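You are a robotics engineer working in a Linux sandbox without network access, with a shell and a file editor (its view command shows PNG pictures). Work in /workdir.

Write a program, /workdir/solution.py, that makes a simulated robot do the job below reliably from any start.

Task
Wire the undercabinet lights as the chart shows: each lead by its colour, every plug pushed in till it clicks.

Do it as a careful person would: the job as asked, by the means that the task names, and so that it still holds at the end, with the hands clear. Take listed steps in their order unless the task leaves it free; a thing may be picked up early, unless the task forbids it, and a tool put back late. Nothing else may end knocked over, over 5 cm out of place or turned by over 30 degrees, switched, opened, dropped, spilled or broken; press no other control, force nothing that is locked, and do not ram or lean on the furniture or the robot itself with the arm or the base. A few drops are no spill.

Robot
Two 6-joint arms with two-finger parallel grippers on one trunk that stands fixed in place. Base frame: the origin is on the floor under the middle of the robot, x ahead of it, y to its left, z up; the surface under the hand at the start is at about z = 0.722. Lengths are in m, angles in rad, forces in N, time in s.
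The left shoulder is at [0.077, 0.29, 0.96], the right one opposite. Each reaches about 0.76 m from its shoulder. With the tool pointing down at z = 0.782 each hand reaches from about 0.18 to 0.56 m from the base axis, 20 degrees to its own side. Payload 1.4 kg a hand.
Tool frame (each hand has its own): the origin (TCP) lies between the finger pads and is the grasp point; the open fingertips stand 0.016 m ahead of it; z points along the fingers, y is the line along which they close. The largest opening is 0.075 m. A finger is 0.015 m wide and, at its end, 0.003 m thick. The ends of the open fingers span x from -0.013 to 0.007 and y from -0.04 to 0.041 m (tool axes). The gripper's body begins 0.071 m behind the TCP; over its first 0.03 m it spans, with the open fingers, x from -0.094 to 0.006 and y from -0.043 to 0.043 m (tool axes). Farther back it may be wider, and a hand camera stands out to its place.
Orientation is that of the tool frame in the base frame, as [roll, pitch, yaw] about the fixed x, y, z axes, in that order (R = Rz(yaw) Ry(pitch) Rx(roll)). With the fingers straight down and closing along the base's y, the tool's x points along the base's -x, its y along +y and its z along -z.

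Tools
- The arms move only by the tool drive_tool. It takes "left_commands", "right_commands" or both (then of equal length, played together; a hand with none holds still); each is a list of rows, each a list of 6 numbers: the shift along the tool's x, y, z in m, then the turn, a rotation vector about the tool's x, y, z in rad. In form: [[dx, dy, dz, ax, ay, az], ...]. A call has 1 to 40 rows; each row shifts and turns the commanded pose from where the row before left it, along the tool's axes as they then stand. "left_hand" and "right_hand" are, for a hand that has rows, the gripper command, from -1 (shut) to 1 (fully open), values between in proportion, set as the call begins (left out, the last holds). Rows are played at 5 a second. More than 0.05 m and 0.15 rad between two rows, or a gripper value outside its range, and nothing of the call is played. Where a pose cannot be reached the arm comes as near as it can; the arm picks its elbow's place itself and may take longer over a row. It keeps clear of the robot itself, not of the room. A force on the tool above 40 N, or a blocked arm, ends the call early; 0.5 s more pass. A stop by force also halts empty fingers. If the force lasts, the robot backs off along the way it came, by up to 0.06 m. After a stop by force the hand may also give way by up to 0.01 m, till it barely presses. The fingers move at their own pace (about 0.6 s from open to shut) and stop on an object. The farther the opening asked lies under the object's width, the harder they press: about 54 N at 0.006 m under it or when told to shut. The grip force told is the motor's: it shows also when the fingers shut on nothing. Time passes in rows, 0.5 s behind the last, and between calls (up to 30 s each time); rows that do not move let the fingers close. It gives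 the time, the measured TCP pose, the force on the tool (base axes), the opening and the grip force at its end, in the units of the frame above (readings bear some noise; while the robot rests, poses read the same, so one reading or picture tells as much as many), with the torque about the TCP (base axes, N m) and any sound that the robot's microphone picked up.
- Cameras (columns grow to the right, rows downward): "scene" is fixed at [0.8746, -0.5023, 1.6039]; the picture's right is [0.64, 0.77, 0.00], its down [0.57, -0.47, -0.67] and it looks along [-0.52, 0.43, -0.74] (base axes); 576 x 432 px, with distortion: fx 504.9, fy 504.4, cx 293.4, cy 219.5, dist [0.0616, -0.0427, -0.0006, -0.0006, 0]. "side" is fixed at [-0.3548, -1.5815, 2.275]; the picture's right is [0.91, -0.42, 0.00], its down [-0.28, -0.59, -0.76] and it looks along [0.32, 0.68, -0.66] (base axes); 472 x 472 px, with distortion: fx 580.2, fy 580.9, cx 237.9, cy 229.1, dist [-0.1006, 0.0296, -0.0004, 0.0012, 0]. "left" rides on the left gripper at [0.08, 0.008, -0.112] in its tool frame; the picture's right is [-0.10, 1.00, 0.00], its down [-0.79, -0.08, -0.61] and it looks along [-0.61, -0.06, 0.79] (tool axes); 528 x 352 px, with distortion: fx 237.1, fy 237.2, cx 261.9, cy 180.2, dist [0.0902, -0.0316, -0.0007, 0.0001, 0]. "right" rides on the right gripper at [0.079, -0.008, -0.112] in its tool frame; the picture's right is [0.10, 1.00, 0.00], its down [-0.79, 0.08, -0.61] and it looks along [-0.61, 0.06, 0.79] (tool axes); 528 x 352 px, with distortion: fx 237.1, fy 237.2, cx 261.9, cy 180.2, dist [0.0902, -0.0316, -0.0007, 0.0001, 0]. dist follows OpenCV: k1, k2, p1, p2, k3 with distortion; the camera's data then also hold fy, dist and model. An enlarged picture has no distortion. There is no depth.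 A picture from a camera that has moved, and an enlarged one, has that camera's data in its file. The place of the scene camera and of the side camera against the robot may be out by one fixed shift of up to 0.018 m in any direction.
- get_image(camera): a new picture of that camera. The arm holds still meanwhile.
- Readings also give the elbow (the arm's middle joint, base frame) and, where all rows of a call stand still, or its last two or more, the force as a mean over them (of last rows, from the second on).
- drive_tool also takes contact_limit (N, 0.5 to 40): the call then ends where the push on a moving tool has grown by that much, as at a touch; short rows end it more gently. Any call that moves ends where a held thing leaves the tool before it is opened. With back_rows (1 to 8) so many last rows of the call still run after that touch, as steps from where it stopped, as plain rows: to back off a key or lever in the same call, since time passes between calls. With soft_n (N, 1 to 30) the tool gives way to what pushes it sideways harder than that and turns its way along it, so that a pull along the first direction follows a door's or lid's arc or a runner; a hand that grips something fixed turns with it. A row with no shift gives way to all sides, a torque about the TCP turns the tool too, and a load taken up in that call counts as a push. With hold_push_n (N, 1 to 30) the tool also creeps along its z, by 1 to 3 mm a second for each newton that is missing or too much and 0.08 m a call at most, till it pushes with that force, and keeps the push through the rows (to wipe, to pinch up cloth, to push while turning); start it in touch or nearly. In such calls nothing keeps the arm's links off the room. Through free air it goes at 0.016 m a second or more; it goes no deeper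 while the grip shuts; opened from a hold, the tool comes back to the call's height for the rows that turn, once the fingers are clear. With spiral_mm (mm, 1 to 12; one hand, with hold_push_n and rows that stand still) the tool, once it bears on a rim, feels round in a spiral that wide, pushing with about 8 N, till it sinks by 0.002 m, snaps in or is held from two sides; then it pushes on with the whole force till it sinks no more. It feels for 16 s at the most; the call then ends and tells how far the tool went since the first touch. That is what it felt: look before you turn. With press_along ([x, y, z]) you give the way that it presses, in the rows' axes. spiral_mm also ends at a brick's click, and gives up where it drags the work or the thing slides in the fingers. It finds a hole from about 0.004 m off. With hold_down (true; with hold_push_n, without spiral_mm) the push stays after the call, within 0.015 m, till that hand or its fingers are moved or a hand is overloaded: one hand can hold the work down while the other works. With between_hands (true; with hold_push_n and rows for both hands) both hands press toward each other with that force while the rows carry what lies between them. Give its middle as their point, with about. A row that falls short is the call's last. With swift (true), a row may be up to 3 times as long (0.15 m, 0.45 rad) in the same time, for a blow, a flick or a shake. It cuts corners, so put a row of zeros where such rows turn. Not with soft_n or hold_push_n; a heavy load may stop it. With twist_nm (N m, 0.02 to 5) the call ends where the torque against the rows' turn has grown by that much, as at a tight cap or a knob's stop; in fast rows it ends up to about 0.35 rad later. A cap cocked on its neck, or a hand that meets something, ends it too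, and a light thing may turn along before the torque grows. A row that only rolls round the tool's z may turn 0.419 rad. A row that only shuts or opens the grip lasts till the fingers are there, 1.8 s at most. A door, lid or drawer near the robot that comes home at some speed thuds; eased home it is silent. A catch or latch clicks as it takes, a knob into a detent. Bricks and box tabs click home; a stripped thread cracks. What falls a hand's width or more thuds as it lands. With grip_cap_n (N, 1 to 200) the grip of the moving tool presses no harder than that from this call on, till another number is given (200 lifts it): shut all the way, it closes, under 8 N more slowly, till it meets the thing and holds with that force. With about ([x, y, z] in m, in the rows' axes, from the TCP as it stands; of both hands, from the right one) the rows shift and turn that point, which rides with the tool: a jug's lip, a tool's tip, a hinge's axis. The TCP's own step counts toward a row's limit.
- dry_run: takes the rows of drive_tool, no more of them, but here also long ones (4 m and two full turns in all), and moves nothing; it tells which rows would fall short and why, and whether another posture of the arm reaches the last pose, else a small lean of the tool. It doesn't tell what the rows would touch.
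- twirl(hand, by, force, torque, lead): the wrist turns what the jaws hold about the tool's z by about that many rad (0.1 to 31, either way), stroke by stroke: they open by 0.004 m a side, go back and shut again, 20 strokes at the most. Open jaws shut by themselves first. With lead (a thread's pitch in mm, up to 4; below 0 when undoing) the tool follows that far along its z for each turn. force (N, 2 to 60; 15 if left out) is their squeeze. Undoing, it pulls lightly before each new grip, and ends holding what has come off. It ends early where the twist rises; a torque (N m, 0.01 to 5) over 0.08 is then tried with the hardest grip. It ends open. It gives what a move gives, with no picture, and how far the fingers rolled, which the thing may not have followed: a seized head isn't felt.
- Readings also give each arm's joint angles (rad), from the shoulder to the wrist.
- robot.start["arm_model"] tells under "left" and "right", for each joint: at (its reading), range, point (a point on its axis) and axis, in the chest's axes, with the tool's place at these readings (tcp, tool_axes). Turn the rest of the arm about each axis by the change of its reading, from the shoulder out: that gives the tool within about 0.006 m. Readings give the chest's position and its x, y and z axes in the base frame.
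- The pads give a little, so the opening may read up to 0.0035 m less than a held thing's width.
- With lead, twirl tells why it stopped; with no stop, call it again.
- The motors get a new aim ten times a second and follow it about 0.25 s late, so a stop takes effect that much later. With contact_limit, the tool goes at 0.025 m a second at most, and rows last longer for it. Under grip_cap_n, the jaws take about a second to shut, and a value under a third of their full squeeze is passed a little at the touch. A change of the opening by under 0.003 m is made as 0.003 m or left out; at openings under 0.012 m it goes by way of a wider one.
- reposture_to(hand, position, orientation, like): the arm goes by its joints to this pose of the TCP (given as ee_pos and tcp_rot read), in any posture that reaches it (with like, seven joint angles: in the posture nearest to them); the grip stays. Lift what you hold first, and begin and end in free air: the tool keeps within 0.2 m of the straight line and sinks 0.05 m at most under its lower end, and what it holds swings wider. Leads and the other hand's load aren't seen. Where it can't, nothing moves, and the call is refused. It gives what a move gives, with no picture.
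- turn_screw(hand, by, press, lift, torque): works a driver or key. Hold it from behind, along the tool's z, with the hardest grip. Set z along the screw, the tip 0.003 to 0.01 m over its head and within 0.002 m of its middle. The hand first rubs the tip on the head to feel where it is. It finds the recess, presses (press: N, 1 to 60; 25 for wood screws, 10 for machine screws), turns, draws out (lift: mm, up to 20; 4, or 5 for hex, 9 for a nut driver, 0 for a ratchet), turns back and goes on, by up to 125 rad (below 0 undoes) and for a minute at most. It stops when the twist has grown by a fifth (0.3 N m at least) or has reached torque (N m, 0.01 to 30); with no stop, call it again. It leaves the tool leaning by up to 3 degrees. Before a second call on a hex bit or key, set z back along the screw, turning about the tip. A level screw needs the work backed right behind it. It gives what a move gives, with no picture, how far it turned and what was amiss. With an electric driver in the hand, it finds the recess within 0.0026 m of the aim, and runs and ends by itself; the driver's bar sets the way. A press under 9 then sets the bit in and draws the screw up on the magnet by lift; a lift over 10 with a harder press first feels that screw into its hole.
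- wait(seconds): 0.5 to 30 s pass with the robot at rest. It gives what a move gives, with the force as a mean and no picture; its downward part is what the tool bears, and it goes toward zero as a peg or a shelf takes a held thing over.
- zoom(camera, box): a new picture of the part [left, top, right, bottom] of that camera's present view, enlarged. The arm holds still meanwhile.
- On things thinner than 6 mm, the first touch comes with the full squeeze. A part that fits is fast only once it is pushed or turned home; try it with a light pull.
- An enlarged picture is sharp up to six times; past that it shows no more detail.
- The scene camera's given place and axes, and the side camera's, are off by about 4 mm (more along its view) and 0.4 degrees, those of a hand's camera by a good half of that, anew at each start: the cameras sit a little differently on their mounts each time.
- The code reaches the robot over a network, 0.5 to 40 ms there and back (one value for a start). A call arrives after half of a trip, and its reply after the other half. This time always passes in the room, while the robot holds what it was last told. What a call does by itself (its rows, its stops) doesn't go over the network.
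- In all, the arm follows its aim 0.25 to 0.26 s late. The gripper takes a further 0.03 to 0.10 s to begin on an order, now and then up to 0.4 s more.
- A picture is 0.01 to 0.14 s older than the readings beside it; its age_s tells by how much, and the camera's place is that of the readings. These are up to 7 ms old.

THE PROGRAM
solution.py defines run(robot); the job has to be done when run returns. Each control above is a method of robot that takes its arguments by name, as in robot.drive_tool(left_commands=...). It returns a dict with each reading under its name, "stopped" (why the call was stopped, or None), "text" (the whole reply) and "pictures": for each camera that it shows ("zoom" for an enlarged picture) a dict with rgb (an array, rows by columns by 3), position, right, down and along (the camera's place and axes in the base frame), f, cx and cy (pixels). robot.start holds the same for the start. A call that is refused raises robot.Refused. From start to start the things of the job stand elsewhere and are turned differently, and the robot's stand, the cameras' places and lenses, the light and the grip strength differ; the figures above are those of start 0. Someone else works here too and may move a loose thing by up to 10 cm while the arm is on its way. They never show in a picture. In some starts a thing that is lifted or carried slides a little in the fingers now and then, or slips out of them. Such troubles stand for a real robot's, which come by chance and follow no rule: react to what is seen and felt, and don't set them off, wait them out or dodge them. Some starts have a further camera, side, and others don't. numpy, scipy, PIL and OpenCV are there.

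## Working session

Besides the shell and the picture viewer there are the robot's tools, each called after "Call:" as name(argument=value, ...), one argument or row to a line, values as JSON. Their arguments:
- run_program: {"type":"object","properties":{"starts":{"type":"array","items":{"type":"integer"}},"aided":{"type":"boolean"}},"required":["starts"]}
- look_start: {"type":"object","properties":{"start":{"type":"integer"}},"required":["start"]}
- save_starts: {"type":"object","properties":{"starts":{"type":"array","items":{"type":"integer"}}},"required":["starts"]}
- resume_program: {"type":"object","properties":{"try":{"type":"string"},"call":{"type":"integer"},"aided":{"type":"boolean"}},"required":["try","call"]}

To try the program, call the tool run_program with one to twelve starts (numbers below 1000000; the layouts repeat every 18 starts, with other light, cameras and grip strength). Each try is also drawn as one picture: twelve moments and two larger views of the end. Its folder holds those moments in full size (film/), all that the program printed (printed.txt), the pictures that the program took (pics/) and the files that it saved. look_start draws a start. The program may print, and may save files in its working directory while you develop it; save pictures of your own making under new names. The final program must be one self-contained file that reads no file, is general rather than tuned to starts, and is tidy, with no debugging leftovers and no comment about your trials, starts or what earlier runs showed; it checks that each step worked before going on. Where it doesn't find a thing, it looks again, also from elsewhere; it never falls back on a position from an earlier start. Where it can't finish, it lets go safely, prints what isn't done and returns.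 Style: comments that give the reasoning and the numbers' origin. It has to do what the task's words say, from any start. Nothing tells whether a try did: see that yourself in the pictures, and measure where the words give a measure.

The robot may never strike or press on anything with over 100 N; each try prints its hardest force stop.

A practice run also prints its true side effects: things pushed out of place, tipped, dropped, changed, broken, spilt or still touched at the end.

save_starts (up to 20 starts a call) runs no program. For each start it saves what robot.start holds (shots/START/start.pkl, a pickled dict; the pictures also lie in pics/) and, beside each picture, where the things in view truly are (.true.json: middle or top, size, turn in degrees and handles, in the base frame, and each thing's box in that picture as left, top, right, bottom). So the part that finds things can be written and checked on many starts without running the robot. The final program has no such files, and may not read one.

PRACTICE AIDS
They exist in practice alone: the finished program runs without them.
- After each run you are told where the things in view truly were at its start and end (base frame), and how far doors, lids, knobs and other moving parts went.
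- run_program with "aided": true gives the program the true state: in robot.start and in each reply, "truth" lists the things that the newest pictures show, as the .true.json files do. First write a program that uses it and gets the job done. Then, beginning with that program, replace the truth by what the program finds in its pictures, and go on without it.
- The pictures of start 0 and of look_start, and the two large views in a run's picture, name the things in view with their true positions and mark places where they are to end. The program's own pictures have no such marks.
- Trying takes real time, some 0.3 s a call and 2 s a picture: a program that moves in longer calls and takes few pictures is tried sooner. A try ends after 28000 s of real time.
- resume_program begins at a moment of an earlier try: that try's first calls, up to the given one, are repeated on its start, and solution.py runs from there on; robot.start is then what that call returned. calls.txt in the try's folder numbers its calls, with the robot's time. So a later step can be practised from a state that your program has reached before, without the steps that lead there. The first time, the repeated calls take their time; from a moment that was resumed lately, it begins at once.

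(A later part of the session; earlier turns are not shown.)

```bash
cd /workdir && cat src/b_vision.py
```

```text
# ---------------------------------------------------------------------------
# Pictures
# ---------------------------------------------------------------------------


def camera_pose(picture):
    axes = np.stack([picture["right"], picture["down"], picture["along"]], 1)
    return pose(picture["position"], Rotation.from_matrix(axes).as_matrix())


def finger_hulls(width):
    """Convex hulls, in the tool frame, that cover the two wedge fingers and the gripper's body."""
    section = [(0.007, -0.001, 0.018), (0.007, 0.005, 0.018), (-0.013, 0, 0.018), (-0.013, 0.005, 0.018),
               (0.008, -0.001, -0.05), (0.008, 0.032, -0.05), (-0.06, -0.001, -0.05), (-0.06, 0.032, -0.05)]
    hulls = [[(x, sign * (width / 2 + y), z) for x, y, z in section] for sign in (-1, 1)]
    half = max(0.046, width / 2 + 0.03)
    hulls.append([(x, y, z) for x in (0.008, -0.09) for y in (-half, half) for z in (-0.05, -0.13)])
    return hulls


class View:
    """An undistorted picture with the pose of its camera in the board's frame."""

    def __init__(self, picture, camera):
        self.focal = np.array([picture["f"], picture.get("fy", picture["f"])])
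        self.centre = np.array([picture["cx"], picture["cy"]])
        rgb = np.ascontiguousarray(picture["rgb"])
        self.hidden = np.zeros(rgb.shape[:2], np.uint8)
        if picture.get("dist") is not None:
            lens = np.diag([*self.focal, 1.0])
            lens[:2, 2] = self.centre
            rgb = cv2.undistort(rgb, lens, np.array(picture["dist"], float))
            self.hidden[rgb.max(2) == 0] = 1
        self.rgb = rgb.astype(np.float32)
        self.camera = camera

    def hide(self, points, camera=None):
        """Leave out what the convex hull of these points covers."""
        corners = np.clip(self.pixels(points, camera), -1e5, 1e5)
        cv2.fillConvexPoly(self.hidden, cv2.convexHull(np.round(corners).astype(np.int32)), 1)

    def hide_gripper(self, mount, width):
        for hull in finger_hulls(width):
            self.hide(hull, mount)
        self.hidden = cv2.dilate(self.hidden, np.ones((7, 7), np.uint8))

    def pixels(self, points, camera=None):
        local = place(inverse(self.camera if camera is None else camera), points)
        return local[..., :2] / np.maximum(local[..., 2:], 1e-3) * self.focal + self.centre

    def rays(self, pixels):
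        flat_part = (np.asarray(pixels, float) - self.centre) / self.focal
        return np.concatenate([flat_part, np.ones_like(flat_part[..., :1])], -1) @ self.camera[:3, :3].T

    def on_level(self, pixels, height):
        """Where the pixels' rays meet the level plane at that height."""
        rays, eye = self.rays(pixels), self.camera[:3, 3]
        return eye + rays * (height - eye[2]) / np.minimum(rays[..., 2:], -1e-3)

    def shows(self, points, border=4):
        """Which points fall inside the picture and beside the gripper."""
        pixels = self.pixels(points)
        rows, columns = self.hidden.shape
        inside = (pixels > border).all(-1) & (pixels < [columns - border - 1, rows - border - 1]).all(-1)
        inside &= place(inverse(self.camera), points)[..., 2] > 0.02
        spots = np.where(inside[..., None], pixels, 0).astype(int)
        return inside & (self.hidden[spots[..., 1], spots[..., 0]] == 0)

    def scale(self, point):
        """Pixels per metre at that point."""
        return self.focal[0] / max(place(inverse(self.camera), point)[2], 0.02)


def sample(image, pixels):
    pixels = np.asarray(pixels, np.float32)
    return cv2.remap(image, pixels[..., 0], pixels[..., 1], cv2.INTER_LINEAR, borderMode=cv2.BORDER_REPLICATE)


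# ---------------------------------------------------------------------------
# Fitting a known shape to the edges in a picture
# ---------------------------------------------------------------------------
# An outline is an array of rows: point (3), outward normal (3), tangent (3),
# and the index of the image channel that falls when one steps outward there.


def outline_rows(points, normals, tangents, channel):
    rows = np.zeros((len(points), 10))
    rows[:, :3], rows[:, 3:6], rows[:, 6:9], rows[:, 9] = points, normals, tangents, channel
    return rows


def box_outline(low, high, radius, eye, step, channel):
    """The silhouette of a box with rounded edges, as seen from eye."""
    low, high = low + radius, high - radius
    rows = []
    for along in range(3):
        i, j = (along + 1) % 3, (along + 2) % 3
        count = max(2, int((high[along] - low[along]) / step))
        for sign_i, sign_j in ((-1, -1), (-1, 1), (1, -1), (1, 1)):
            points = np.zeros((count, 3))
            points[:, along] = low[along] + (high[along] - low[along]) * (np.arange(count) + 0.5) / count
            points[:, i], points[:, j] = high[i] if sign_i > 0 else low[i], high[j] if sign_j > 0 else low[j]
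            ahead_i, ahead_j = (eye[i] - points[0, i]) * sign_i, (eye[j] - points[0, j]) * sign_j
            if ahead_i * ahead_j < 0:  # one of the edge's two faces is seen, the other not
                normal = np.zeros(3)
                normal[i], normal[j] = sign_i * abs(ahead_j), sign_j * abs(ahead_i)
                normal /= np.linalg.norm(normal)
                rows.append(outline_rows(points + radius * normal, normal, np.eye(3)[along], channel))
    return np.vstack(rows)


def behind_box(points, eye, low, high):
    """Which points the box hides from eye."""
    way = eye - points
    way = np.where(np.abs(way) < 1e-9, 1e-9, way)
    first, second = (low - points) / way, (high - points) / way
    enters, leaves = np.minimum(first, second).max(1), np.maximum(first, second).min(1)
    return (enters < leaves) & (leaves > 0)


def find_edges(view, channels, outline, frame, reach):
    """Search across the outline, reach pixels to either side, for the steepest fall of its channel."""
    points = place(frame, outline[:, :3])
    pixels = view.pixels(points)
    tangent = view.pixels(points + 1e-4 * outline[:, 6:9] @ frame[:3, :3].T) - pixels
    outward = view.pixels(points + 1e-4 * outline[:, 3:6] @ frame[:3, :3].T) - pixels
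    across = tangent[:, ::-1] * [1, -1] / (np.linalg.norm(tangent, axis=1, keepdims=True) + 1e-12)
    across *= np.sign((across * outward).sum(1, keepdims=True))
    steps = np.arange(-reach - 1, reach + 1.01, 0.5)
    probes = pixels[:, None] + steps[:, None] * across[:, None]
    profiles = np.zeros(probes.shape[:2], np.float32)
    for index, channel in enumerate(channels):
        own = outline[:, 9] == index
        if own.any():
            profiles[own] = sample(channel, probes[own])
    fall, offsets = profiles[:, :-3] - profiles[:, 3:], (steps[3:] + steps[:-3]) / 2
    best = 1 + (fall * np.exp(-0.5 * (offsets / reach) ** 2))[:, 1:-1].argmax(1)
    before, peak, after = (fall[np.arange(len(best)), best + k] for k in (-1, 0, 1))
    found = (peak > 0.12) & (peak >= before) & (peak >= after)  # channels are scaled to a contrast near 1
    offset = offsets[best] + 0.25 * (before - after) / np.minimum(before - 2 * peak + after, -1e-6)
    edges = pixels + offset[:, None] * across
    # The true edge lies where the colour is halfway between that on its two sides.
    steps = np.linspace(-2, 2, 9)
    colours = sample(view.rgb, edges[:, None] + steps[:, None] * across[:, None])
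    contrast = colours[:, :1] - colours[:, -1:]
    inside = ((colours - colours[:, -1:]) * contrast).sum(2) / ((contrast ** 2).sum(2) + 1e-6)
    offset = np.clip((inside[:, 1:] + inside[:, :-1]).sum(1) / 4 - 2, -1, 1)
    return found, edges + offset[:, None] * across, across


class Fit:
    """A shape's pose fitted to a picture's edges, held by a Gaussian prior on its twist.

    outline_at(frame) gives the visible outline. noise is an edge's error in pixels, set well above the
    true scatter because neighbouring edges err alike. share tells how much of the outline was matched.
    """

    def __init__(self, view, channels, outline_at, prior, covariance, reaches, noise, start=None):
        self.frame = prior if start is None else start
        self.covariance, self.count, self.share = covariance, 0, 0.0
        stiffness = np.linalg.inv(covariance)
        for reach in reaches:
            outline = outline_at(self.frame)
            if len(outline) < 8:
                self.count, self.share = 0, 0.0
                return
            found, edges, across = find_edges(view, channels, outline, self.frame, reach)
            local, edges, across = outline[found, :3], edges[found], across[found]
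            for _ in range(5):
                points = place(self.frame, local)
                pixels = view.pixels(points)
                miss = ((pixels - edges) * across).sum(1)
                slope = np.stack([((view.pixels(points + 1e-5 * axis) - pixels) * across).sum(1) / 1e-5
                                  for axis in np.eye(3)], 1)
                jacobian = np.hstack([slope, np.cross(points - self.frame[:3, 3], slope)])
                weight = 1 / (1 + (miss / max(0.6, reach / 3)) ** 2) ** 2 / noise ** 2
                information = stiffness + jacobian.T @ (jacobian * weight[:, None])
                pull = stiffness @ difference(prior, self.frame) - jacobian.T @ (weight * miss)
                self.frame = nudged(self.frame, np.linalg.solve(information, pull))
            self.covariance = np.linalg.inv(information)
            self.count = int((np.abs(miss) < 1.0).sum())
            self.share = self.count / len(outline)


# ---------------------------------------------------------------------------
# Seeing the board
# ---------------------------------------------------------------------------


def hole_outline(y, z, count):
    angles = np.arange(count) * 2 * math.pi / count
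    normals = np.stack([0 * angles, np.cos(angles), np.sin(angles)], 1)
    return outline_rows([0, y, z] + SOCKET_RADIUS * normals, normals, np.cross(normals, [1, 0, 0]), 1)


def board_outline(view, frame):
    eye = place(inverse(frame), view.camera[:3, 3])
    rows = []
    for index, (low, high, radius) in enumerate(BOXES):
        own = box_outline(low, high, radius, eye, 0.004, int(index >= DRIVER))
        for other, (low, high, _) in enumerate(BOXES):
            if other != index:
                own = own[~behind_box(own[:, :3], eye, low + 0.001, high - 0.001)]
        rows.append(own)
    if eye[0] < -0.04:  # the holes show only from well in front of them
        rows += [hole_outline(y, SOCKET_Z, 16) for y in SOCKET_Y.values()]
    rows = np.vstack(rows)
    return rows[view.shows(place(frame, rows[:, :3]))]


def fit_board(view, prior, covariance, reaches, start=None, board=np.eye(4)):
    """Fit a frame in which the board stands at the pose board."""
    bright = np.sqrt(view.rgb.mean(2) + 8) / 5  # the root evens out edges in light and in shade

    def outline_at(frame):
        outline = board_outline(view, frame @ board)
        outline[:, :3] += board[:3, 3]
        return outline

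    return Fit(view, [bright, -bright], outline_at, prior, covariance, reaches, 1.5, start)


def sketch_board(view, camera, shrink, border):
    """A small drawing of the board's blue channel: white units, dark board and driver, mid-grey table."""
    rows, columns = view.hidden.shape
    sketch = np.zeros((rows // shrink + 2 * border, columns // shrink + 2 * border), np.float32)

    def draw(low, high, shade):
        points = np.array([(x, y, z) for x in np.linspace(low[0], high[0], 3)
                           for y in np.linspace(low[1], high[1], 12) for z in (low[2], high[2])])
        points = points[place(inverse(camera), points)[:, 2] > 0.03]
        if len(points) > 2:
            corners = np.clip((view.pixels(points, camera) + 0.5) / shrink - 0.5 + border, -3000, 3000)
            cv2.fillConvexPoly(sketch, cv2.convexHull(np.round(corners * 8).astype(np.int32)), shade, shift=3)

    low, high, _ = BOXES[BOARD]
    draw(low - [0.04, 0.04, 0], high * [1, 1, 0] + [0.03, 0.04, 0], 0.55)
    draw(low, high, 0.2)
    for index in sorted(range(BOARD), key=lambda i: -abs(np.mean(UNIT_SPANS[i]) - camera[1, 3])):
        low, high, _ = BOXES[index]
        draw(low, high, 0.2 if index == DRIVER else 0.5)
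        if index != DRIVER:
            if camera[0, 3] < 0:
                draw(low, [low[0], high[1], high[2]], 0.9)
            draw([low[0], low[1], high[2]], high, 1.0)
    return sketch


def match_board(view, cameras, reach):
    """Slide the board's sketch over the picture, up to reach rad, for each supposed camera pose.

    Gives (correlation, camera pose turned so that the sketch fits), the best first.
    """
    shrink = max(1, round(view.focal[0] / 80))
    border = int(reach * view.focal[0] / shrink)
    rows, columns = view.hidden.shape
    size = (columns // shrink, rows // shrink)
    blue = cv2.resize(view.rgb[..., 2] / 255, size, interpolation=cv2.INTER_AREA)
    seen = (cv2.resize(np.float32(view.hidden), size, interpolation=cv2.INTER_AREA) < 0.1).astype(np.float32)

    def slide(big, small):
        return cv2.matchTemplate(big, small, cv2.TM_CCORR)

    matches = []
    for camera in cameras:
        sketch = sketch_board(view, camera, shrink, border)
        drawn = np.float32(sketch > 0)
        area = slide(drawn, seen) + 1e-6
        sum_sketch, sum_blue = slide(sketch, seen), slide(drawn, blue * seen)
        spread = (slide(sketch ** 2, seen) - sum_sketch ** 2 / area) * (slide(drawn, blue ** 2 * seen) - sum_blue ** 2 / area)
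        score = (slide(sketch, blue * seen) - sum_sketch * sum_blue / area) / np.sqrt(np.maximum(spread, 1e-3))
        score *= np.minimum(1, area / (0.5 * area[border, border] + 1))  # a small overlap proves little
        down, right = (np.array(np.unravel_index(score.argmax(), score.shape)) - border) * shrink / view.focal[0]
        matches.append((float(score.max()), camera @ pose(rotation=turn([-down, right, 0]))))
    return sorted(matches, key=lambda match: -match[0])


def locate_board(picture):
    """Fit the board's frame, in the base frame, to an overview picture."""
    view = View(picture, camera_pose(picture))
    given, middle = view.camera, np.array([0.05, 0, 0.04])
    # The guesses cover all of the table that both arms reach, and a board that faces the robot.
    guesses = [inverse(flat(x, y, TABLE_HEIGHT, heading)) @ given
               for x in np.arange(0.35, 0.66, 0.075) for y in np.arange(-0.225, 0.23, 0.075)
               for heading in np.arange(-0.16, 0.17, 0.08)]
    fits = []
    for _, camera in match_board(view, guesses, 0.05)[:16]:
        # The match turned the camera; slide the board over the table to the same effect.
        spot = view.on_level(view.pixels(middle, camera), TABLE_HEIGHT + middle[2])
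        guess = flat(*spot, heading_of(given @ inverse(camera))) @ pose(-middle)
        fits.append(fit_board(view, guess, np.diag([0.03, 0.03, 0.02, 0.01, 0.01, 0.05]) ** 2, (8, 6, 4, 3, 2)))
    return max(fits, key=lambda fit: fit.count)
```

```bash
cd /workdir && cat src/c_plugs.py
```

```text
# ---------------------------------------------------------------------------
# Seeing plugs and cords
# ---------------------------------------------------------------------------


def colour_masks(rgb):
    """Where each lead's colour shows.

    Log ratios don't change in shade. As (red/green, green/blue) they are about (1.0, 0.1) for red,
    (-0.4, -0.5) for blue, (-0.6, 0.45) for green, (0.2, 1.2) for yellow, (0.15, 0.3) for the table and
    (0.5, 0.2) for the board; each limit lies about halfway to the nearest of these.
    """
    logs = np.log(cv2.GaussianBlur(rgb, (0, 0), 0.6) + 8)
    warm, lime = logs[..., 0] - logs[..., 1], logs[..., 1] - logs[..., 2]
    return {
        "red": (warm > 0.66) & (lime < 0.6),
        "blue": (lime < -0.2) & (warm < -0.12),
        "green": (warm < -0.25) & (lime > 0.12),
        "yellow": (lime > 0.72) & (warm < 0.5) & (warm > -0.1),
    }


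# Mixes of red, green and blue that are high on the plug and near zero or below on wood, grey and black.
OPPONENTS = {"red": (1, -1.2, 0), "blue": (-0.6, -0.2, 0.8), "green": (-0.9, 0.9, 0), "yellow": (0.5, 0.5, -1.45)}


def plug_outline(view, frame):
    """The silhouette of the body (channel 0) and of the black boot (channel 1)."""
    eye = place(inverse(frame), view.camera[:3, 3])
    sight = eye / np.linalg.norm(eye)
    side = np.cross([1, 0, 0], sight)
    side /= np.linalg.norm(side)
    angles = (np.arange(24)[:, None] + 0.5) * math.pi / 12
    normals = np.cos(angles) * side + np.sin(angles) * np.cross(side, sight)
    corners = np.sign(normals) * (BODY_HALF - BODY_EDGE_RADIUS) + BODY_EDGE_RADIUS * normals
    body = np.vstack([box_outline(-BODY_HALF, BODY_HALF, BODY_EDGE_RADIUS, eye, 0.0007, 0),
                      outline_rows(corners, normals, np.cross(normals, sight), 0)])
    # Pin, boot and cord hide a strip of the end that faces the camera.
    for end, radius in ((1, PIN_RADIUS), (-1, BOOT_RADII[0])):
        if end * eye[0] > BODY_HALF[0]:
            corners = np.array([[end * BODY_HALF[0], -radius, -radius], [end * 0.04, radius, radius]])
            body = body[~behind_box(body[:, :3], eye, corners.min(0), corners.max(0))]
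    part = np.linspace(0.15, 0.9, 8)[:, None]
    radius = BOOT_RADII[0] + (BOOT_RADII[1] - BOOT_RADII[0]) * part
    axis = -(BODY_HALF[0] + BOOT_LENGTH * part) * [1, 0, 0]
    boot = [outline_rows(axis + sign * radius * side, sign * side, (1, 0, 0), 1) for sign in (-1, 1)]
    if sight[0] < -0.5:  # from behind, the near half of the boot's foot stands out against the body
        near = np.cross(side, [1, 0, 0])
        normals = np.cos(angles[:12]) * side + np.sin(angles[:12]) * near
        boot.append(outline_rows(BOOT_RADII[0] * normals - BODY_HALF * [1, 0, 0], normals, np.cross(normals, [1, 0, 0]), 1))
    boot = np.vstack(boot)
    return np.vstack([body, boot[~behind_box(boot[:, :3], eye, 0.0002 - BODY_HALF, BODY_HALF)]])


def plug_channels(view, colour):
    """The plug's tint and the boot's darkness.

    The tint begins a little above the background's, and levels off so that a face with a pale sheen still
    counts as plug.
    """
    tint = view.rgb @ np.float32(OPPONENTS[colour]) / (view.rgb.max(2) + 15)
    floor = max(0.0, float(np.median(tint)) + 0.08)
    return [np.tanh(np.maximum(tint - floor, 0) / 0.25), -np.sqrt(view.rgb.max(2) + 8) / 3]


def fit_plug(view, colour, guesses, spreads, gripped=False):
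    """Fit a plug to its edges from each guess in turn, and give the best fit.

    spreads is the doubt of a guess along and about the plug's own axes.
    """
    channels = plug_channels(view, colour)

    def outline_at(frame):
        outline = plug_outline(view, frame)
        if gripped:  # the pads cover the flanks
            outline = outline[np.abs(outline[:, 0]) > BODY_HALF[0] - BODY_EDGE_RADIUS]
        return outline[view.shows(place(frame, outline[:, :3]))]

    axes = np.kron(np.eye(2), guesses[0][:3, :3])
    covariance = axes @ np.diag(np.square(spreads)) @ axes.T
    reaches = np.geomspace(max(3.0, 0.003 * view.scale(guesses[0][:3, 3])), 2.0, 5)
    fits = []
    for guess in guesses:
        fits.append(Fit(view, channels, outline_at, guess, covariance, reaches, 1.0))
        if fits[-1].share > 0.85:
            break
    # The first guess is the likeliest, so another has to be clearly better.
    return max(fits, key=lambda fit: fit.share * (fit.count >= 30) + 0.08 * (fit is fits[0]))


def rolled(frame, angle):
    return frame @ pose(rotation=turn([angle, 0, 0]))


def upright(plug, across=None):
    """The plug's frame, rolled till its y is level, or nearest to across. Its pin is round, so roll is free."""
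    if across is None:
        across = np.cross([0, 0, 1], plug[:3, 0])
    return rolled(plug, math.atan2(across @ plug[:3, 2], across @ plug[:3, 1]))


def half_extent(direction):
    """How far the body reaches from its middle in a direction that is given in its own axes."""
    return np.abs(direction) @ (BODY_HALF - BODY_EDGE_RADIUS) + BODY_EDGE_RADIUS


def fit_lying_plug(view, colour, rough):
    """Fit a plug on the table. Its springy cord may hold it tilted or on an edge, and so a little higher."""

    def resting(frame):
        return pose(view.on_level(view.pixels(frame[:3, 3]), half_extent(frame[2, :3])), frame[:3, :3])

    guesses = [resting(rolled(rough @ pose(rotation=turn([0, tilt, 0])), roll))
               for tilt in (0, 0.25, -0.25) for roll in (0, 0.4, -0.4, 0.78)]
    fit = fit_plug(view, colour, guesses, (0.005, 0.005, 0.0012, 0.2, 0.1, 0.2))
    fit.frame = resting(fit.frame)
    return fit


def fit_socket(view, socket):
    """The middle of a socket's hole, as this view shows it on the plane of the faces."""
    bright = np.sqrt(view.rgb.mean(2) + 8) / 5
    rim = hole_outline(0, 0, 32)

    def outline_at(frame):
        return rim[view.shows(place(frame, rim[:, :3]))]

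    covariance = np.diag([1e-5, 0.001, 0.001, 1e-5, 1e-5, 1e-5]) ** 2
    return Fit(view, [bright, -bright], outline_at, pose((0, SOCKET_Y[socket], SOCKET_Z)), covariance, (6, 4, 2), 1.0)


def on_table(points):
    """Which points are on the table or just over its edge, leaving out the chart behind the board."""
    x, y = points[..., 0], np.abs(points[..., 1])
    return (x > -0.32) & (y < 0.76) & (x < np.where(y < 0.4, 0.14, 0.32))


def coloured_points(view):
    """For each colour, the points (x, y) of the bare table that it covers in the view, on a 2 mm grid."""
    points = {}
    for colour, mask in colour_masks(view.rgb).items():
        mask = cv2.morphologyEx(np.uint8(mask & (view.hidden == 0)), cv2.MORPH_OPEN, np.ones((2, 2), np.uint8))
        spots = view.on_level(np.argwhere(mask)[:, ::-1], CORD_RADIUS)
        spots = spots[on_table(spots) & (gap_to_box(spots, *BOXES[BOARD][:2]) > 0)]
        points[colour] = np.unique(np.round(spots[:, :2] / 0.002), axis=0) * 0.002
    return points


def spot_plugs(view, colour):
    """Rough poses of the plugs of that colour that lie on the table, the best first.

    A pose is good if the body's corners and edges all fall on the colour, the boot falls on black and
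    the colour goes on behind the boot.
    """
    height, mask = BODY_HALF[2], np.uint8(colour_masks(view.rgb)[colour] & (view.hidden == 0))
    thickness = cv2.distanceTransform(mask, cv2.DIST_L2, 5)
    rows, columns = np.nonzero(thickness > 1.5)
    if not len(rows):
        return []
    spots = view.on_level(np.stack([columns, rows], 1), height)
    scale = view.focal[0] / np.maximum(place(inverse(view.camera), spots)[:, 2], 0.02)
    # A cord is 4 mm thick and a plug 14 mm: only a plug, or a knot of cord, has a core 4.5 mm inside.
    core = thickness[rows, columns] / scale
    spots = spots[(core > 0.0045) & (core < 0.016) & on_table(spots)]
    spots = np.unique(np.round(spots / 0.002), axis=0) * 0.002
    spots[:, 2] = height
    if not len(spots):
        return []
    spots = spots[::1 + len(spots) // 600]
    body = np.array([(x, y, z) for x in np.linspace(-0.0125, 0.0125, 5)
                     for y in (-0.0055, 0.0055) for z in (-0.004, 0.0055)])
    boot = np.array([(-BODY_HALF[0] - x, y, 0) for x in (0.003, 0.005, 0.007) for y in (-0.002, 0, 0.002)])
    cord = np.array([(-0.024 - 0.008 * math.cos(a), 0.008 * math.sin(a), z) for a in (-0.5, -0.25, 0, 0.25, 0.5) for z in (-0.002, 0.002)])
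    coloured = cv2.GaussianBlur(np.float32(mask), (0, 0), 0.7)
    # The boot is under half as bright as the plug beside it.
    bright = view.rgb.max(2)
    black = np.clip(1.6 - 2 * bright / np.median(bright[mask > 0]), 0, 1) * (1 - coloured) * (view.hidden == 0)
    black = black.astype(np.float32)
    headings = np.arange(48) * math.pi / 24
    scores = np.zeros((len(spots), len(headings)))
    for index, heading in enumerate(headings):
        on_body, on_boot, on_cord = (sample(image, view.pixels(spots[:, None] + points @ turn([0, 0, heading]).T))
                                     for image, points in ((coloured, body), (black, boot), (coloured, cord)))
        scores[:, index] = on_body.mean(1) + 0.3 * on_boot.mean(1) + 0.15 * on_cord.max(1)
    found = []
    while scores.max() > 0.8 and len(found) < 4:
        spot, index = np.unravel_index(scores.argmax(), scores.shape)
        found.append(flat(*spots[spot], headings[index]))
        local = place(inverse(found[-1]), spots)
        scores[(np.abs(local[:, 0]) < 0.022) & (np.abs(local[:, 1]) < 0.012)] = 0
    return found


# ---------------------------------------------------------------------------
# The hand camera's place on its gripper
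# ---------------------------------------------------------------------------

FINGERTIP = np.array([0.0055, 0.0015, 0.0155])  # the corner that the camera sees; y is beyond half the opening


def mount_from_fingertips(pictures, mount, width):
    """The camera's true pose in the tool frame, from pictures with the fingers open, or None.

    The camera may sit a centimetre off its given place, mostly along its view. The two fingertips, a
    known way apart, fix that. The brightest of several pictures has table behind both dark fingers.
    """
    views = [View(picture, mount) for picture in pictures]
    bright = np.max([view.rgb.max(2) for view in views], 0)
    bright = cv2.resize(bright, None, fx=4, fy=4, interpolation=cv2.INTER_CUBIC)
    tips = np.array([FINGERTIP * [1, sign, 1] + [0, sign * width / 2, 0] for sign in (-1, 1)])
    seen = []
    for column, row in views[0].pixels(tips):
        left, top = int(column * 4) - 80, int(row * 4) - 70
        window = bright[top:top + 160, left:left + 160]
        dark = window < (np.percentile(window, 3) + np.percentile(window, 70)) / 2
        labels = cv2.connectedComponents(dark.astype(np.uint8))[1]
        if not labels[-1].any():
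            return None
        rows, columns = np.nonzero(labels == np.bincount(labels[-1][labels[-1] > 0]).argmax())
        apex = rows <= rows.min() + 4
        seen.append([(left + columns[apex].mean() + 0.5) / 4 - 0.5, (top + rows.min()) / 4 - 0.5])
    rays = views[0].rays(seen)
    lengths = np.linalg.lstsq(np.stack([-rays[0], rays[1]], 1), tips[1] - tips[0], rcond=None)[0]
    eyes = tips - rays * lengths[:, None]
    if np.linalg.norm(eyes[0] - eyes[1]) > 0.002 or np.linalg.norm(eyes[0] - mount[:3, 3]) > 0.03:
        return None
    return pose(eyes.mean(0), mount[:3, :3])
```

```bash
cd /workdir && cat src/d_arm.py; cat dev/dbg.py
```

```text
# ---------------------------------------------------------------------------
# An arm: its kinematics, what its camera has taught about its errors, its moves
# ---------------------------------------------------------------------------


class Trouble(Exception):
    """A step didn't work out; the job looks again and tries anew."""


JOINTS = [0, 1, 3, 4, 5, 6]  # the readings list seven joints, of which the third is fixed
MAX_OPENING = 0.075
CRUISE_HEIGHT = 0.11  # of the TCP; the fingertips then clear the units by 4 cm

# The true tool pose is the read one plus errors, which are learnt from pictures of the board. With their
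# spread before any picture: joint zero offsets, joint sag per metre of lever, the board's place and turn
# against the shoulder, the camera's turn on its mount, a rest that changes as the arm moves, and the
# readings' noise, which is new after each move.
OFFSETS, SAG, SHIFT, TILT, MOUNT, REST, NOISE = (
    slice(a, b) for a, b in ((0, 6), (6, 12), (12, 15), (15, 18), (18, 21), (21, 27), (27, 33)))
ERROR_SPREAD = np.array([0.05] * 6 + [0.08] * 6 + [0.02, 0.02, 0.01] + [0.015, 0.015, 0.05] + [0.005] * 3
                        + [0.001] * 3 + [0.004] * 3 + [0.001] * 6)

# The robot's own shoulder slab in the base frame, and balls (centre, radius) in the tool frame that cover the
# camera, the gripper's body and the wrist. They match the poses that dry_run tells as falling short.
SLAB = np.array([[-0.2, -0.6, 0.75], [0.155, 0.6, 0.85]])
HAND_BALLS = np.array([(0.08, 0, -0.112, 0.038), (-0.044, 0, -0.10, 0.058), (-0.044, 0, -0.17, 0.058)])

# N m per rad of each joint, from how far the joints give way under a push.
STIFFNESS = np.array([330, 330, 330, 13, 12.5, 12.5])


class Arm:
    def __init__(self, robot, side, board):
        self.robot, self.side, self.to_base, self.from_base = robot, side, board, inverse(board)
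        start = robot.start
        model = start["arm_model"][side]
        chest = self.from_base @ pose(start["chest position"], np.array(start["chest axes"]).T)
        self.zero, self.limits = np.array(model["at"])[JOINTS], np.array(model["range"])[JOINTS]
        self.points = place(chest, np.array(model["point"])[JOINTS])
        self.axes = np.array(model["axis"])[JOINTS] @ chest[:3, :3].T
        self.axes /= np.linalg.norm(self.axes, axis=1, keepdims=True)
        self.home = chest @ pose(model["tcp"], np.array(model["tool_axes"]).T)
        self.home[:3, :3] = Rotation.from_matrix(self.home[:3, :3]).as_matrix()
        self.errors, self.doubt = np.zeros(len(ERROR_SPREAD)), np.diag(ERROR_SPREAD ** 2)
        self.joints, self.sounds = self.zero, ""
        self.take(start)
        self.mount = inverse(self.read) @ self.from_base @ camera_pose(start["pictures"][side])

    # -- kinematics

    def chain(self, joints):
        """The tool pose that these joint angles would read as, and its Jacobian."""
        rotation, shift, axes, points = np.eye(3), np.zeros(3), [], []
        for axis, point, angle in zip(self.axes, self.points, joints - self.zero):
            axes.append(rotation @ axis)
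            points.append(rotation @ point + shift)
            rotation = rotation @ turn(axis * angle)
            shift = points[-1] - rotation @ point
        tool = pose(shift, rotation) @ self.home
        return tool, np.vstack([np.cross(axes, tool[:3, 3] - np.array(points)).T, np.transpose(axes)])

    def solve(self, reading, joints):
        """Joint angles near the given ones at which the tool reads so, or None."""
        for _ in range(30):
            tool, jacobian = self.chain(joints)
            miss = np.r_[reading[:3, 3] - tool[:3, 3], rotation_vector(reading[:3, :3] @ tool[:3, :3].T)]
            if np.abs(miss).max() < 2e-4:
                return joints
            step = np.linalg.solve(jacobian.T @ jacobian + 1e-5 * np.eye(6), jacobian.T @ miss)
            joints = joints + step * min(1, 0.5 / np.abs(step).max())
        return None

    def guess(self, tool):
        """A posture to start solving from: the start's, swung toward the tool and rolled to its heading."""
        azimuth, joints = self.azimuth(tool[:3, 3]), self.zero.copy()
        swing = azimuth - self.azimuth(self.home[:3, 3])
        joints[0] += swing * self.axes[0, 2]
        joints[5] += (self.angles(tool)[0] - self.angles(self.home)[0] - swing) * self.axes[5, 2]
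        return joints

    def azimuth(self, position):
        return math.atan2(position[1] - self.points[0, 1], position[0] - self.points[0, 0])

    def angles(self, tool):
        """Heading, pitch and roll, with the heading counted the way that the wrist can get there."""
        angles, azimuth = hand_angles(tool), self.azimuth(tool[:3, 3])
        angles[0] = azimuth + wrapped(angles[0] - azimuth)
        return angles

    # -- errors

    def error_at(self, joints):
        """The twist from the read to the true tool pose, and how it depends on the errors."""
        tool, jacobian = self.chain(joints)
        lever = jacobian[2]
        arm = np.cross(np.eye(3), tool[:3, 3] - self.points[1]).T
        slope = np.hstack([jacobian, jacobian * lever, np.eye(6)[:, :3], np.vstack([arm, np.eye(3)]),
                           np.vstack([np.zeros((3, 3)), tool[:3, :3]]), np.eye(6), jacobian])
        bent = self.chain(joints + self.errors[OFFSETS] + self.errors[SAG] * lever)[0]
        return difference(nudged(bent, slope[:, SHIFT.start:] @ self.errors[SHIFT.start:]), tool), slope

    def reading_for(self, tool, joints=None):
        """What the arm reads when the tool is truly at that pose, and its joints there (None if out of reach)."""
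        if joints is None:
            joints = self.guess(tool)
        reading = tool
        for _ in range(3):
            reading = nudged(tool, -self.error_at(joints)[0])
            joints = self.solve(reading, joints)
            if joints is None:
                break
        return reading, joints

    def allows(self, reading, joints, margin):
        """Whether the joints are margin rad inside their ranges, and the hand is clear of the robot."""
        if joints is None or (joints < self.limits[:, 0] + margin).any() or (joints > self.limits[:, 1] - margin).any():
            return False
        balls = place(self.to_base @ reading, HAND_BALLS[:, :3])
        return bool((gap_to_box(balls, *SLAB) > HAND_BALLS[:, 3] + 0.1 * margin).all())

    def reaches(self, *tools, margin=0.06):
        return all(self.allows(*self.reading_for(tool), margin) for tool in tools)

    def pressing(self, tool, point, force):
        """The command, and its joints, that makes the tool push along x at that point with that force.

        The wrist is far softer than the shoulder, so a command straight ahead would tip the plug and jam it.
        Each joint is instead aimed beyond its place by the torque that the push takes, over its stiffness.
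        """
        reading, joints = self.reading_for(tool)
        if joints is None:
            return reading, None
        unloaded, jacobian = self.chain(joints)
        push = np.array([force, 0, 0])
        joints = joints + jacobian.T @ np.r_[push, np.cross(point - tool[:3, 3], push)] / STIFFNESS
        return nudged(reading, difference(self.chain(joints)[0], unloaded)), joints

    def take(self, reply):
        """Take over the readings of a reply."""
        self.reply, before = reply, self.joints
        self.joints = np.array(reply[self.side + "_joint angles"])[JOINTS]
        self.read = self.from_base @ pose(reply[self.side + "_ee_pos"],
                                          Rotation.from_euler("xyz", reply[self.side + "_tcp_rot"]).as_matrix())
        self.width = reply[self.side + "_width"]
        self.force = self.from_base[:3, :3] @ reply[self.side + "_contact_force"]
        keep = np.ones(len(self.errors))
        keep[REST] = math.exp(-np.linalg.norm(self.joints - before) / 0.6)  # the rest holds only nearby
        keep[NOISE] = np.array_equal(self.joints, before)
        self.errors = self.errors * keep
        self.doubt = self.doubt * np.outer(keep, keep) + np.diag((1 - keep ** 2) * ERROR_SPREAD ** 2)
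        self.tool = nudged(self.read, self.error_at(self.joints)[0])

    # -- looking

    def look(self, around=None, magnify=3):
        """A picture from the hand's camera; with around, an enlarged one about that point."""
        if around is None:
            picture = self.robot.get_image(camera=self.side)["pictures"][self.side]
        else:
            whole = self.robot.start["pictures"][self.side]
            size = np.array(whole["rgb"].shape[1::-1])
            middle = View(whole, self.tool @ self.mount).pixels(around)
            corner = np.clip(middle - size / magnify / 2, 0, size - size / magnify)
            box = [int(value) for value in (*corner, *(corner + size / magnify))]
            picture = self.robot.zoom(camera=self.side, box=box)["pictures"]["zoom"]
        # An enlarged picture may come with axes of its own.
        given = self.from_base @ camera_pose(picture)
        own = pose(self.mount[:3, 3], self.read[:3, :3].T @ given[:3, :3])
        view = View(picture, self.tool @ own)
        view.picture, view.mount = picture, own
        view.width = self.width  #D
        return view

    def learn(self, view):
        """Fit the board in a view taken at the present pose and update the errors (a Kalman step)."""
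        view.hide_gripper(view.mount, self.width)
        slope = self.error_at(self.joints)[1]
        covariance = slope @ self.doubt @ slope.T
        # Fit the board's place against the tool, so that the twist is about the TCP, like the errors'.
        about = pose(self.tool[:3, 3])
        spread = view.focal[0] * math.sqrt(np.trace(covariance[3:, 3:]) + np.trace(covariance[:3, :3]) / 0.2 ** 2)
        starts = [np.eye(4)]
        if spread > 6:
            cameras = [view.camera @ pose((0, 0, nearer), turn([0, 0, spin]))
                       for spin in (-0.08, -0.04, 0, 0.04, 0.08) for nearer in (-0.02, 0, 0.02)]
            starts += [view.camera @ inverse(camera) for _, camera in match_board(view, cameras, 0.22)[:3]]
        reaches = (12, 8, 5, 3, 2) if spread > 6 else (6, 4, 2.5, 2)
        fit = max((fit_board(view, about, covariance, reaches, start @ about, inverse(about)) for start in starts),
                  key=lambda fit: fit.count)
        if fit.count < 60 or fit.share < 0.45:
            say('learn failed', fit.count, round(fit.share, 2)); keep('nolearn', view)  #D
            return False
        twist = difference(about @ inverse(fit.frame) @ self.tool, self.tool)
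        say('learn', fit.count, round(fit.share, 2), round(spread, 1), mm(twist))  #D
        gain = self.doubt @ slope.T @ np.linalg.inv(covariance)
        goal = nudged(self.tool, twist)
        self.doubt = self.doubt - gain @ (covariance - fit.covariance) @ gain.T
        for _ in range(3):  # the model is slightly curved, so the step is repeated on what is left
            self.errors = self.errors + gain @ difference(goal, self.tool)
            self.take(self.reply)
        view.camera = self.tool @ view.mount
        return True

    def measure(self, held):
        """A held plug's pose by a picture alone; under load the arm bends beyond what its joints read."""
        before = self.errors, self.doubt
        self.doubt = self.doubt.copy()
        self.doubt[REST, REST] += np.diag([0.003] * 3 + [0.01] * 3) ** 2
        self.learn(self.look())
        plug = self.tool @ held
        self.errors, self.doubt = before
        self.take(self.reply)
        return plug

    # -- moving

    def path(self, goals, step):
        """The readings, one a row, that lead through the goals in straight lines.

        Where a line leaves the arm's reach, the joints take the direct way to its next point in reach.
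        """
        readings, joints, last = [], self.joints, self.tool
        for goal in goals:
            first, second = self.angles(last), self.angles(goal)
            way = goal[:3, 3] - last[:3, 3]
            count = max(1, math.ceil(max(np.linalg.norm(way) / step, np.linalg.norm(second - first) / 0.12)))
            skipped = 0
            for part in np.arange(1, count + 1) / count:
                tool = hand_pose(last[:3, 3] + part * way, *(first + part * (second - first)))
                reading, ahead = self.reading_for(tool, joints)
                if not self.allows(reading, ahead, 0):
                    skipped += 2
                    continue
                readings += [self.chain(joints + (ahead - joints) * k / (skipped + 1))[0] for k in range(1, skipped + 1)]
                readings.append(reading)
                joints, skipped = ahead, 0
            if skipped:
                raise Trouble("a place is out of the %s arm's reach" % self.side)
            last = goal
        return readings

    def drive(self, readings, opening=None, rest=2, start=None, **options):
        """Go through the readings. The rows begin at the read pose, so the command keeps its lead over it."""
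        rows, last = [], self.read if start is None else start
        for reading in readings:
            twist = difference(reading, last)
            count = 1 + int(max(np.linalg.norm(twist[:3]) / 0.045, np.linalg.norm(twist[3:]) / 0.14))
            for _ in range(count):
                rows.append((twist.reshape(2, 3) @ last[:3, :3] / count).ravel().tolist())
                last = nudged(last, twist / count)
        rows += [[0.0] * 6] * rest
        if opening is not None:
            options[self.side + "_hand"] = 2 * opening / MAX_OPENING - 1
        for first in range(0, len(rows), 40):
            self.take(self.robot.drive_tool(**{self.side + "_commands": rows[first:first + 40]}, **options))
            self.sounds += "".join(line for line in self.reply["text"].splitlines() if "heard" in line)
            if self.reply["stopped"]:
                say("STOPPED", extra(self.reply))  #D
                return False
        return True

    def move(self, *goals, step=0.025, **options):
        if not self.drive(self.path(goals, step), **options):
            raise Trouble("the %s arm was stopped: %s" % (self.side, self.reply["stopped"]))

    def settle(self, goal, tolerance):
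        """Take out the soft joints' lag. Gives the distance that is left."""
        for _ in range(3):
            miss = difference(goal, self.tool)
            if np.linalg.norm(miss[:3]) < tolerance and np.linalg.norm(miss[3:]) < 0.02:
                break
            self.move(nudged(self.tool, 0.85 * miss), rest=1)
        return np.linalg.norm(difference(goal, self.tool)[:3])

    def grip(self, opening):
        """Set the fingers, and tell where they have stopped."""
        self.drive([], opening, rest=4)
        return self.width

    def above(self, tool, height):
        """A pose in reach over the tool at that height or more, leaning differently where it must."""
        heading, pitch, _ = self.angles(tool)
        spot = np.array([*tool[:2, 3], max(height, tool[2, 3])])
        azimuth = self.azimuth(spot)
        for inward in (0, 0.03, -0.03, 0.06):
            for lean in (0, 0.15, -0.15, 0.3, -0.3, 0.45, -0.45, 0.6):
                raised = hand_pose(spot - inward * np.array([math.cos(azimuth), math.sin(azimuth), 0]), heading, pitch + lean)
                if self.reaches(raised, margin=0.02):
                    return raised
        raise Trouble("the %s arm finds no way up" % self.side)

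    def leaning_out(self, position, heading, lean):
        """A tool pose with the fingers leant away from the shoulder, which lets the hand rise higher."""
        azimuth = self.azimuth(position)
        tilt = turn(lean * np.array([math.sin(azimuth), -math.cos(azimuth), 0]))
        return pose(position, tilt @ hand_pose(position, heading)[:3, :3])

    def travel(self, goal, height=CRUISE_HEIGHT, **options):
        """Go up, across and down."""
        self.move(self.above(self.tool, height), self.above(goal, height), goal, step=0.035, **options)


# ---- development helpers
import pickle, time
np.set_printoptions(precision=4, suppress=True, linewidth=200)
LOG = open("log.txt", "w")
VIEWS = []
CALLS = [0]
def say(*a):
    print("[%d]" % CALLS[0], *a, file=LOG, flush=True)
def mm(t):
    t = np.asarray(t)
    return np.round(np.r_[t[:3] * 1e3, np.degrees(t[3:])], 1)
def show(T):
    return np.round(np.r_[T[:3, 3] * 1e3, np.degrees(Rotation.from_matrix(T[:3, :3]).as_euler("ZYX"))], 1)
def showh(T):
    return np.round(np.r_[T[:3, 3] * 1e3, np.degrees(hand_angles(T))], 1)
def extra(o):
    return ' / '.join(l for l in o['text'].split('\n') if not l.startswith(('left_', 'right_', 'chest', 'time_s', 'left joints', 'right joints')))
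def keep(name, view, frames=(), board=True):
    im = np.ascontiguousarray(view.rgb[..., ::-1].astype(np.uint8))
    im = cv2.resize(im, None, fx=1.5, fy=1.5, interpolation=cv2.INTER_CUBIC)
    def dots(P, c):
        for q in view.pixels(P):
            if np.abs(q).max() < 5000: cv2.circle(im, tuple(np.round((q + .5) * 1.5 - .5).astype(int).tolist()), 0, c, -1)
    if board: dots(board_outline(view, np.eye(4))[:, :3], (0, 0, 255))
    for f in frames:
        dots(place(f, plug_outline(view, f)[:, :3]), (255, 0, 255))
        dots(place(f, [(x, 0, 0) for x in np.linspace(0.014, 0.024, 8)]), (255, 255, 0))
    n = CALLS[0]
    cv2.imwrite("v%03d_%s.jpg" % (n, name), im, [cv2.IMWRITE_JPEG_QUALITY, 88])
    pic = {k: v for k, v in view.picture.items() if k != 'rgb'}
    pic['png'] = cv2.imencode('.png', view.picture['rgb'])[1].tobytes()
    pickle.dump(dict(name=name, picture=pic, camera=view.camera, mount=view.mount, frames=list(frames), width=getattr(view, 'width', None)), open("v%03d_%s.pkl" % (n, name), "wb"))
class Counted:
    """Counts the calls, so that the log's numbers match calls.txt."""
    def __init__(s, robot):
        s.r = robot; s.start = robot.start; s.Refused = robot.Refused; s.truth = {}
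    def __getattr__(s, k):
        f = getattr(s.r, k)
        def g(**kw):
            CALLS[0] += 1
            o = f(**kw); s.last = o
            return o
        return g
def snap(robot, name, camera='scene', box=None):
    o = robot.get_image(camera=camera) if box is None else robot.zoom(camera=camera, box=box)
    im = o['pictures'][camera if box is None else 'zoom']['rgb']
    cv2.imwrite('s%03d_%s.jpg' % (CALLS[0], name), im[..., ::-1])
    return o
def truth_plugs(o, arm, colour):
    out = []
    for t in o.get('truth', {}).get('things', []) if isinstance(o.get('truth'), dict) else o.get('truth', []):
        if t['name'] == colour + ' plug':
            out.append(np.r_[(place(arm.from_base, t['centre']) * 1e3).round(), t.get('yaw', 0), t.get('tilt', 0)])
    return out
```

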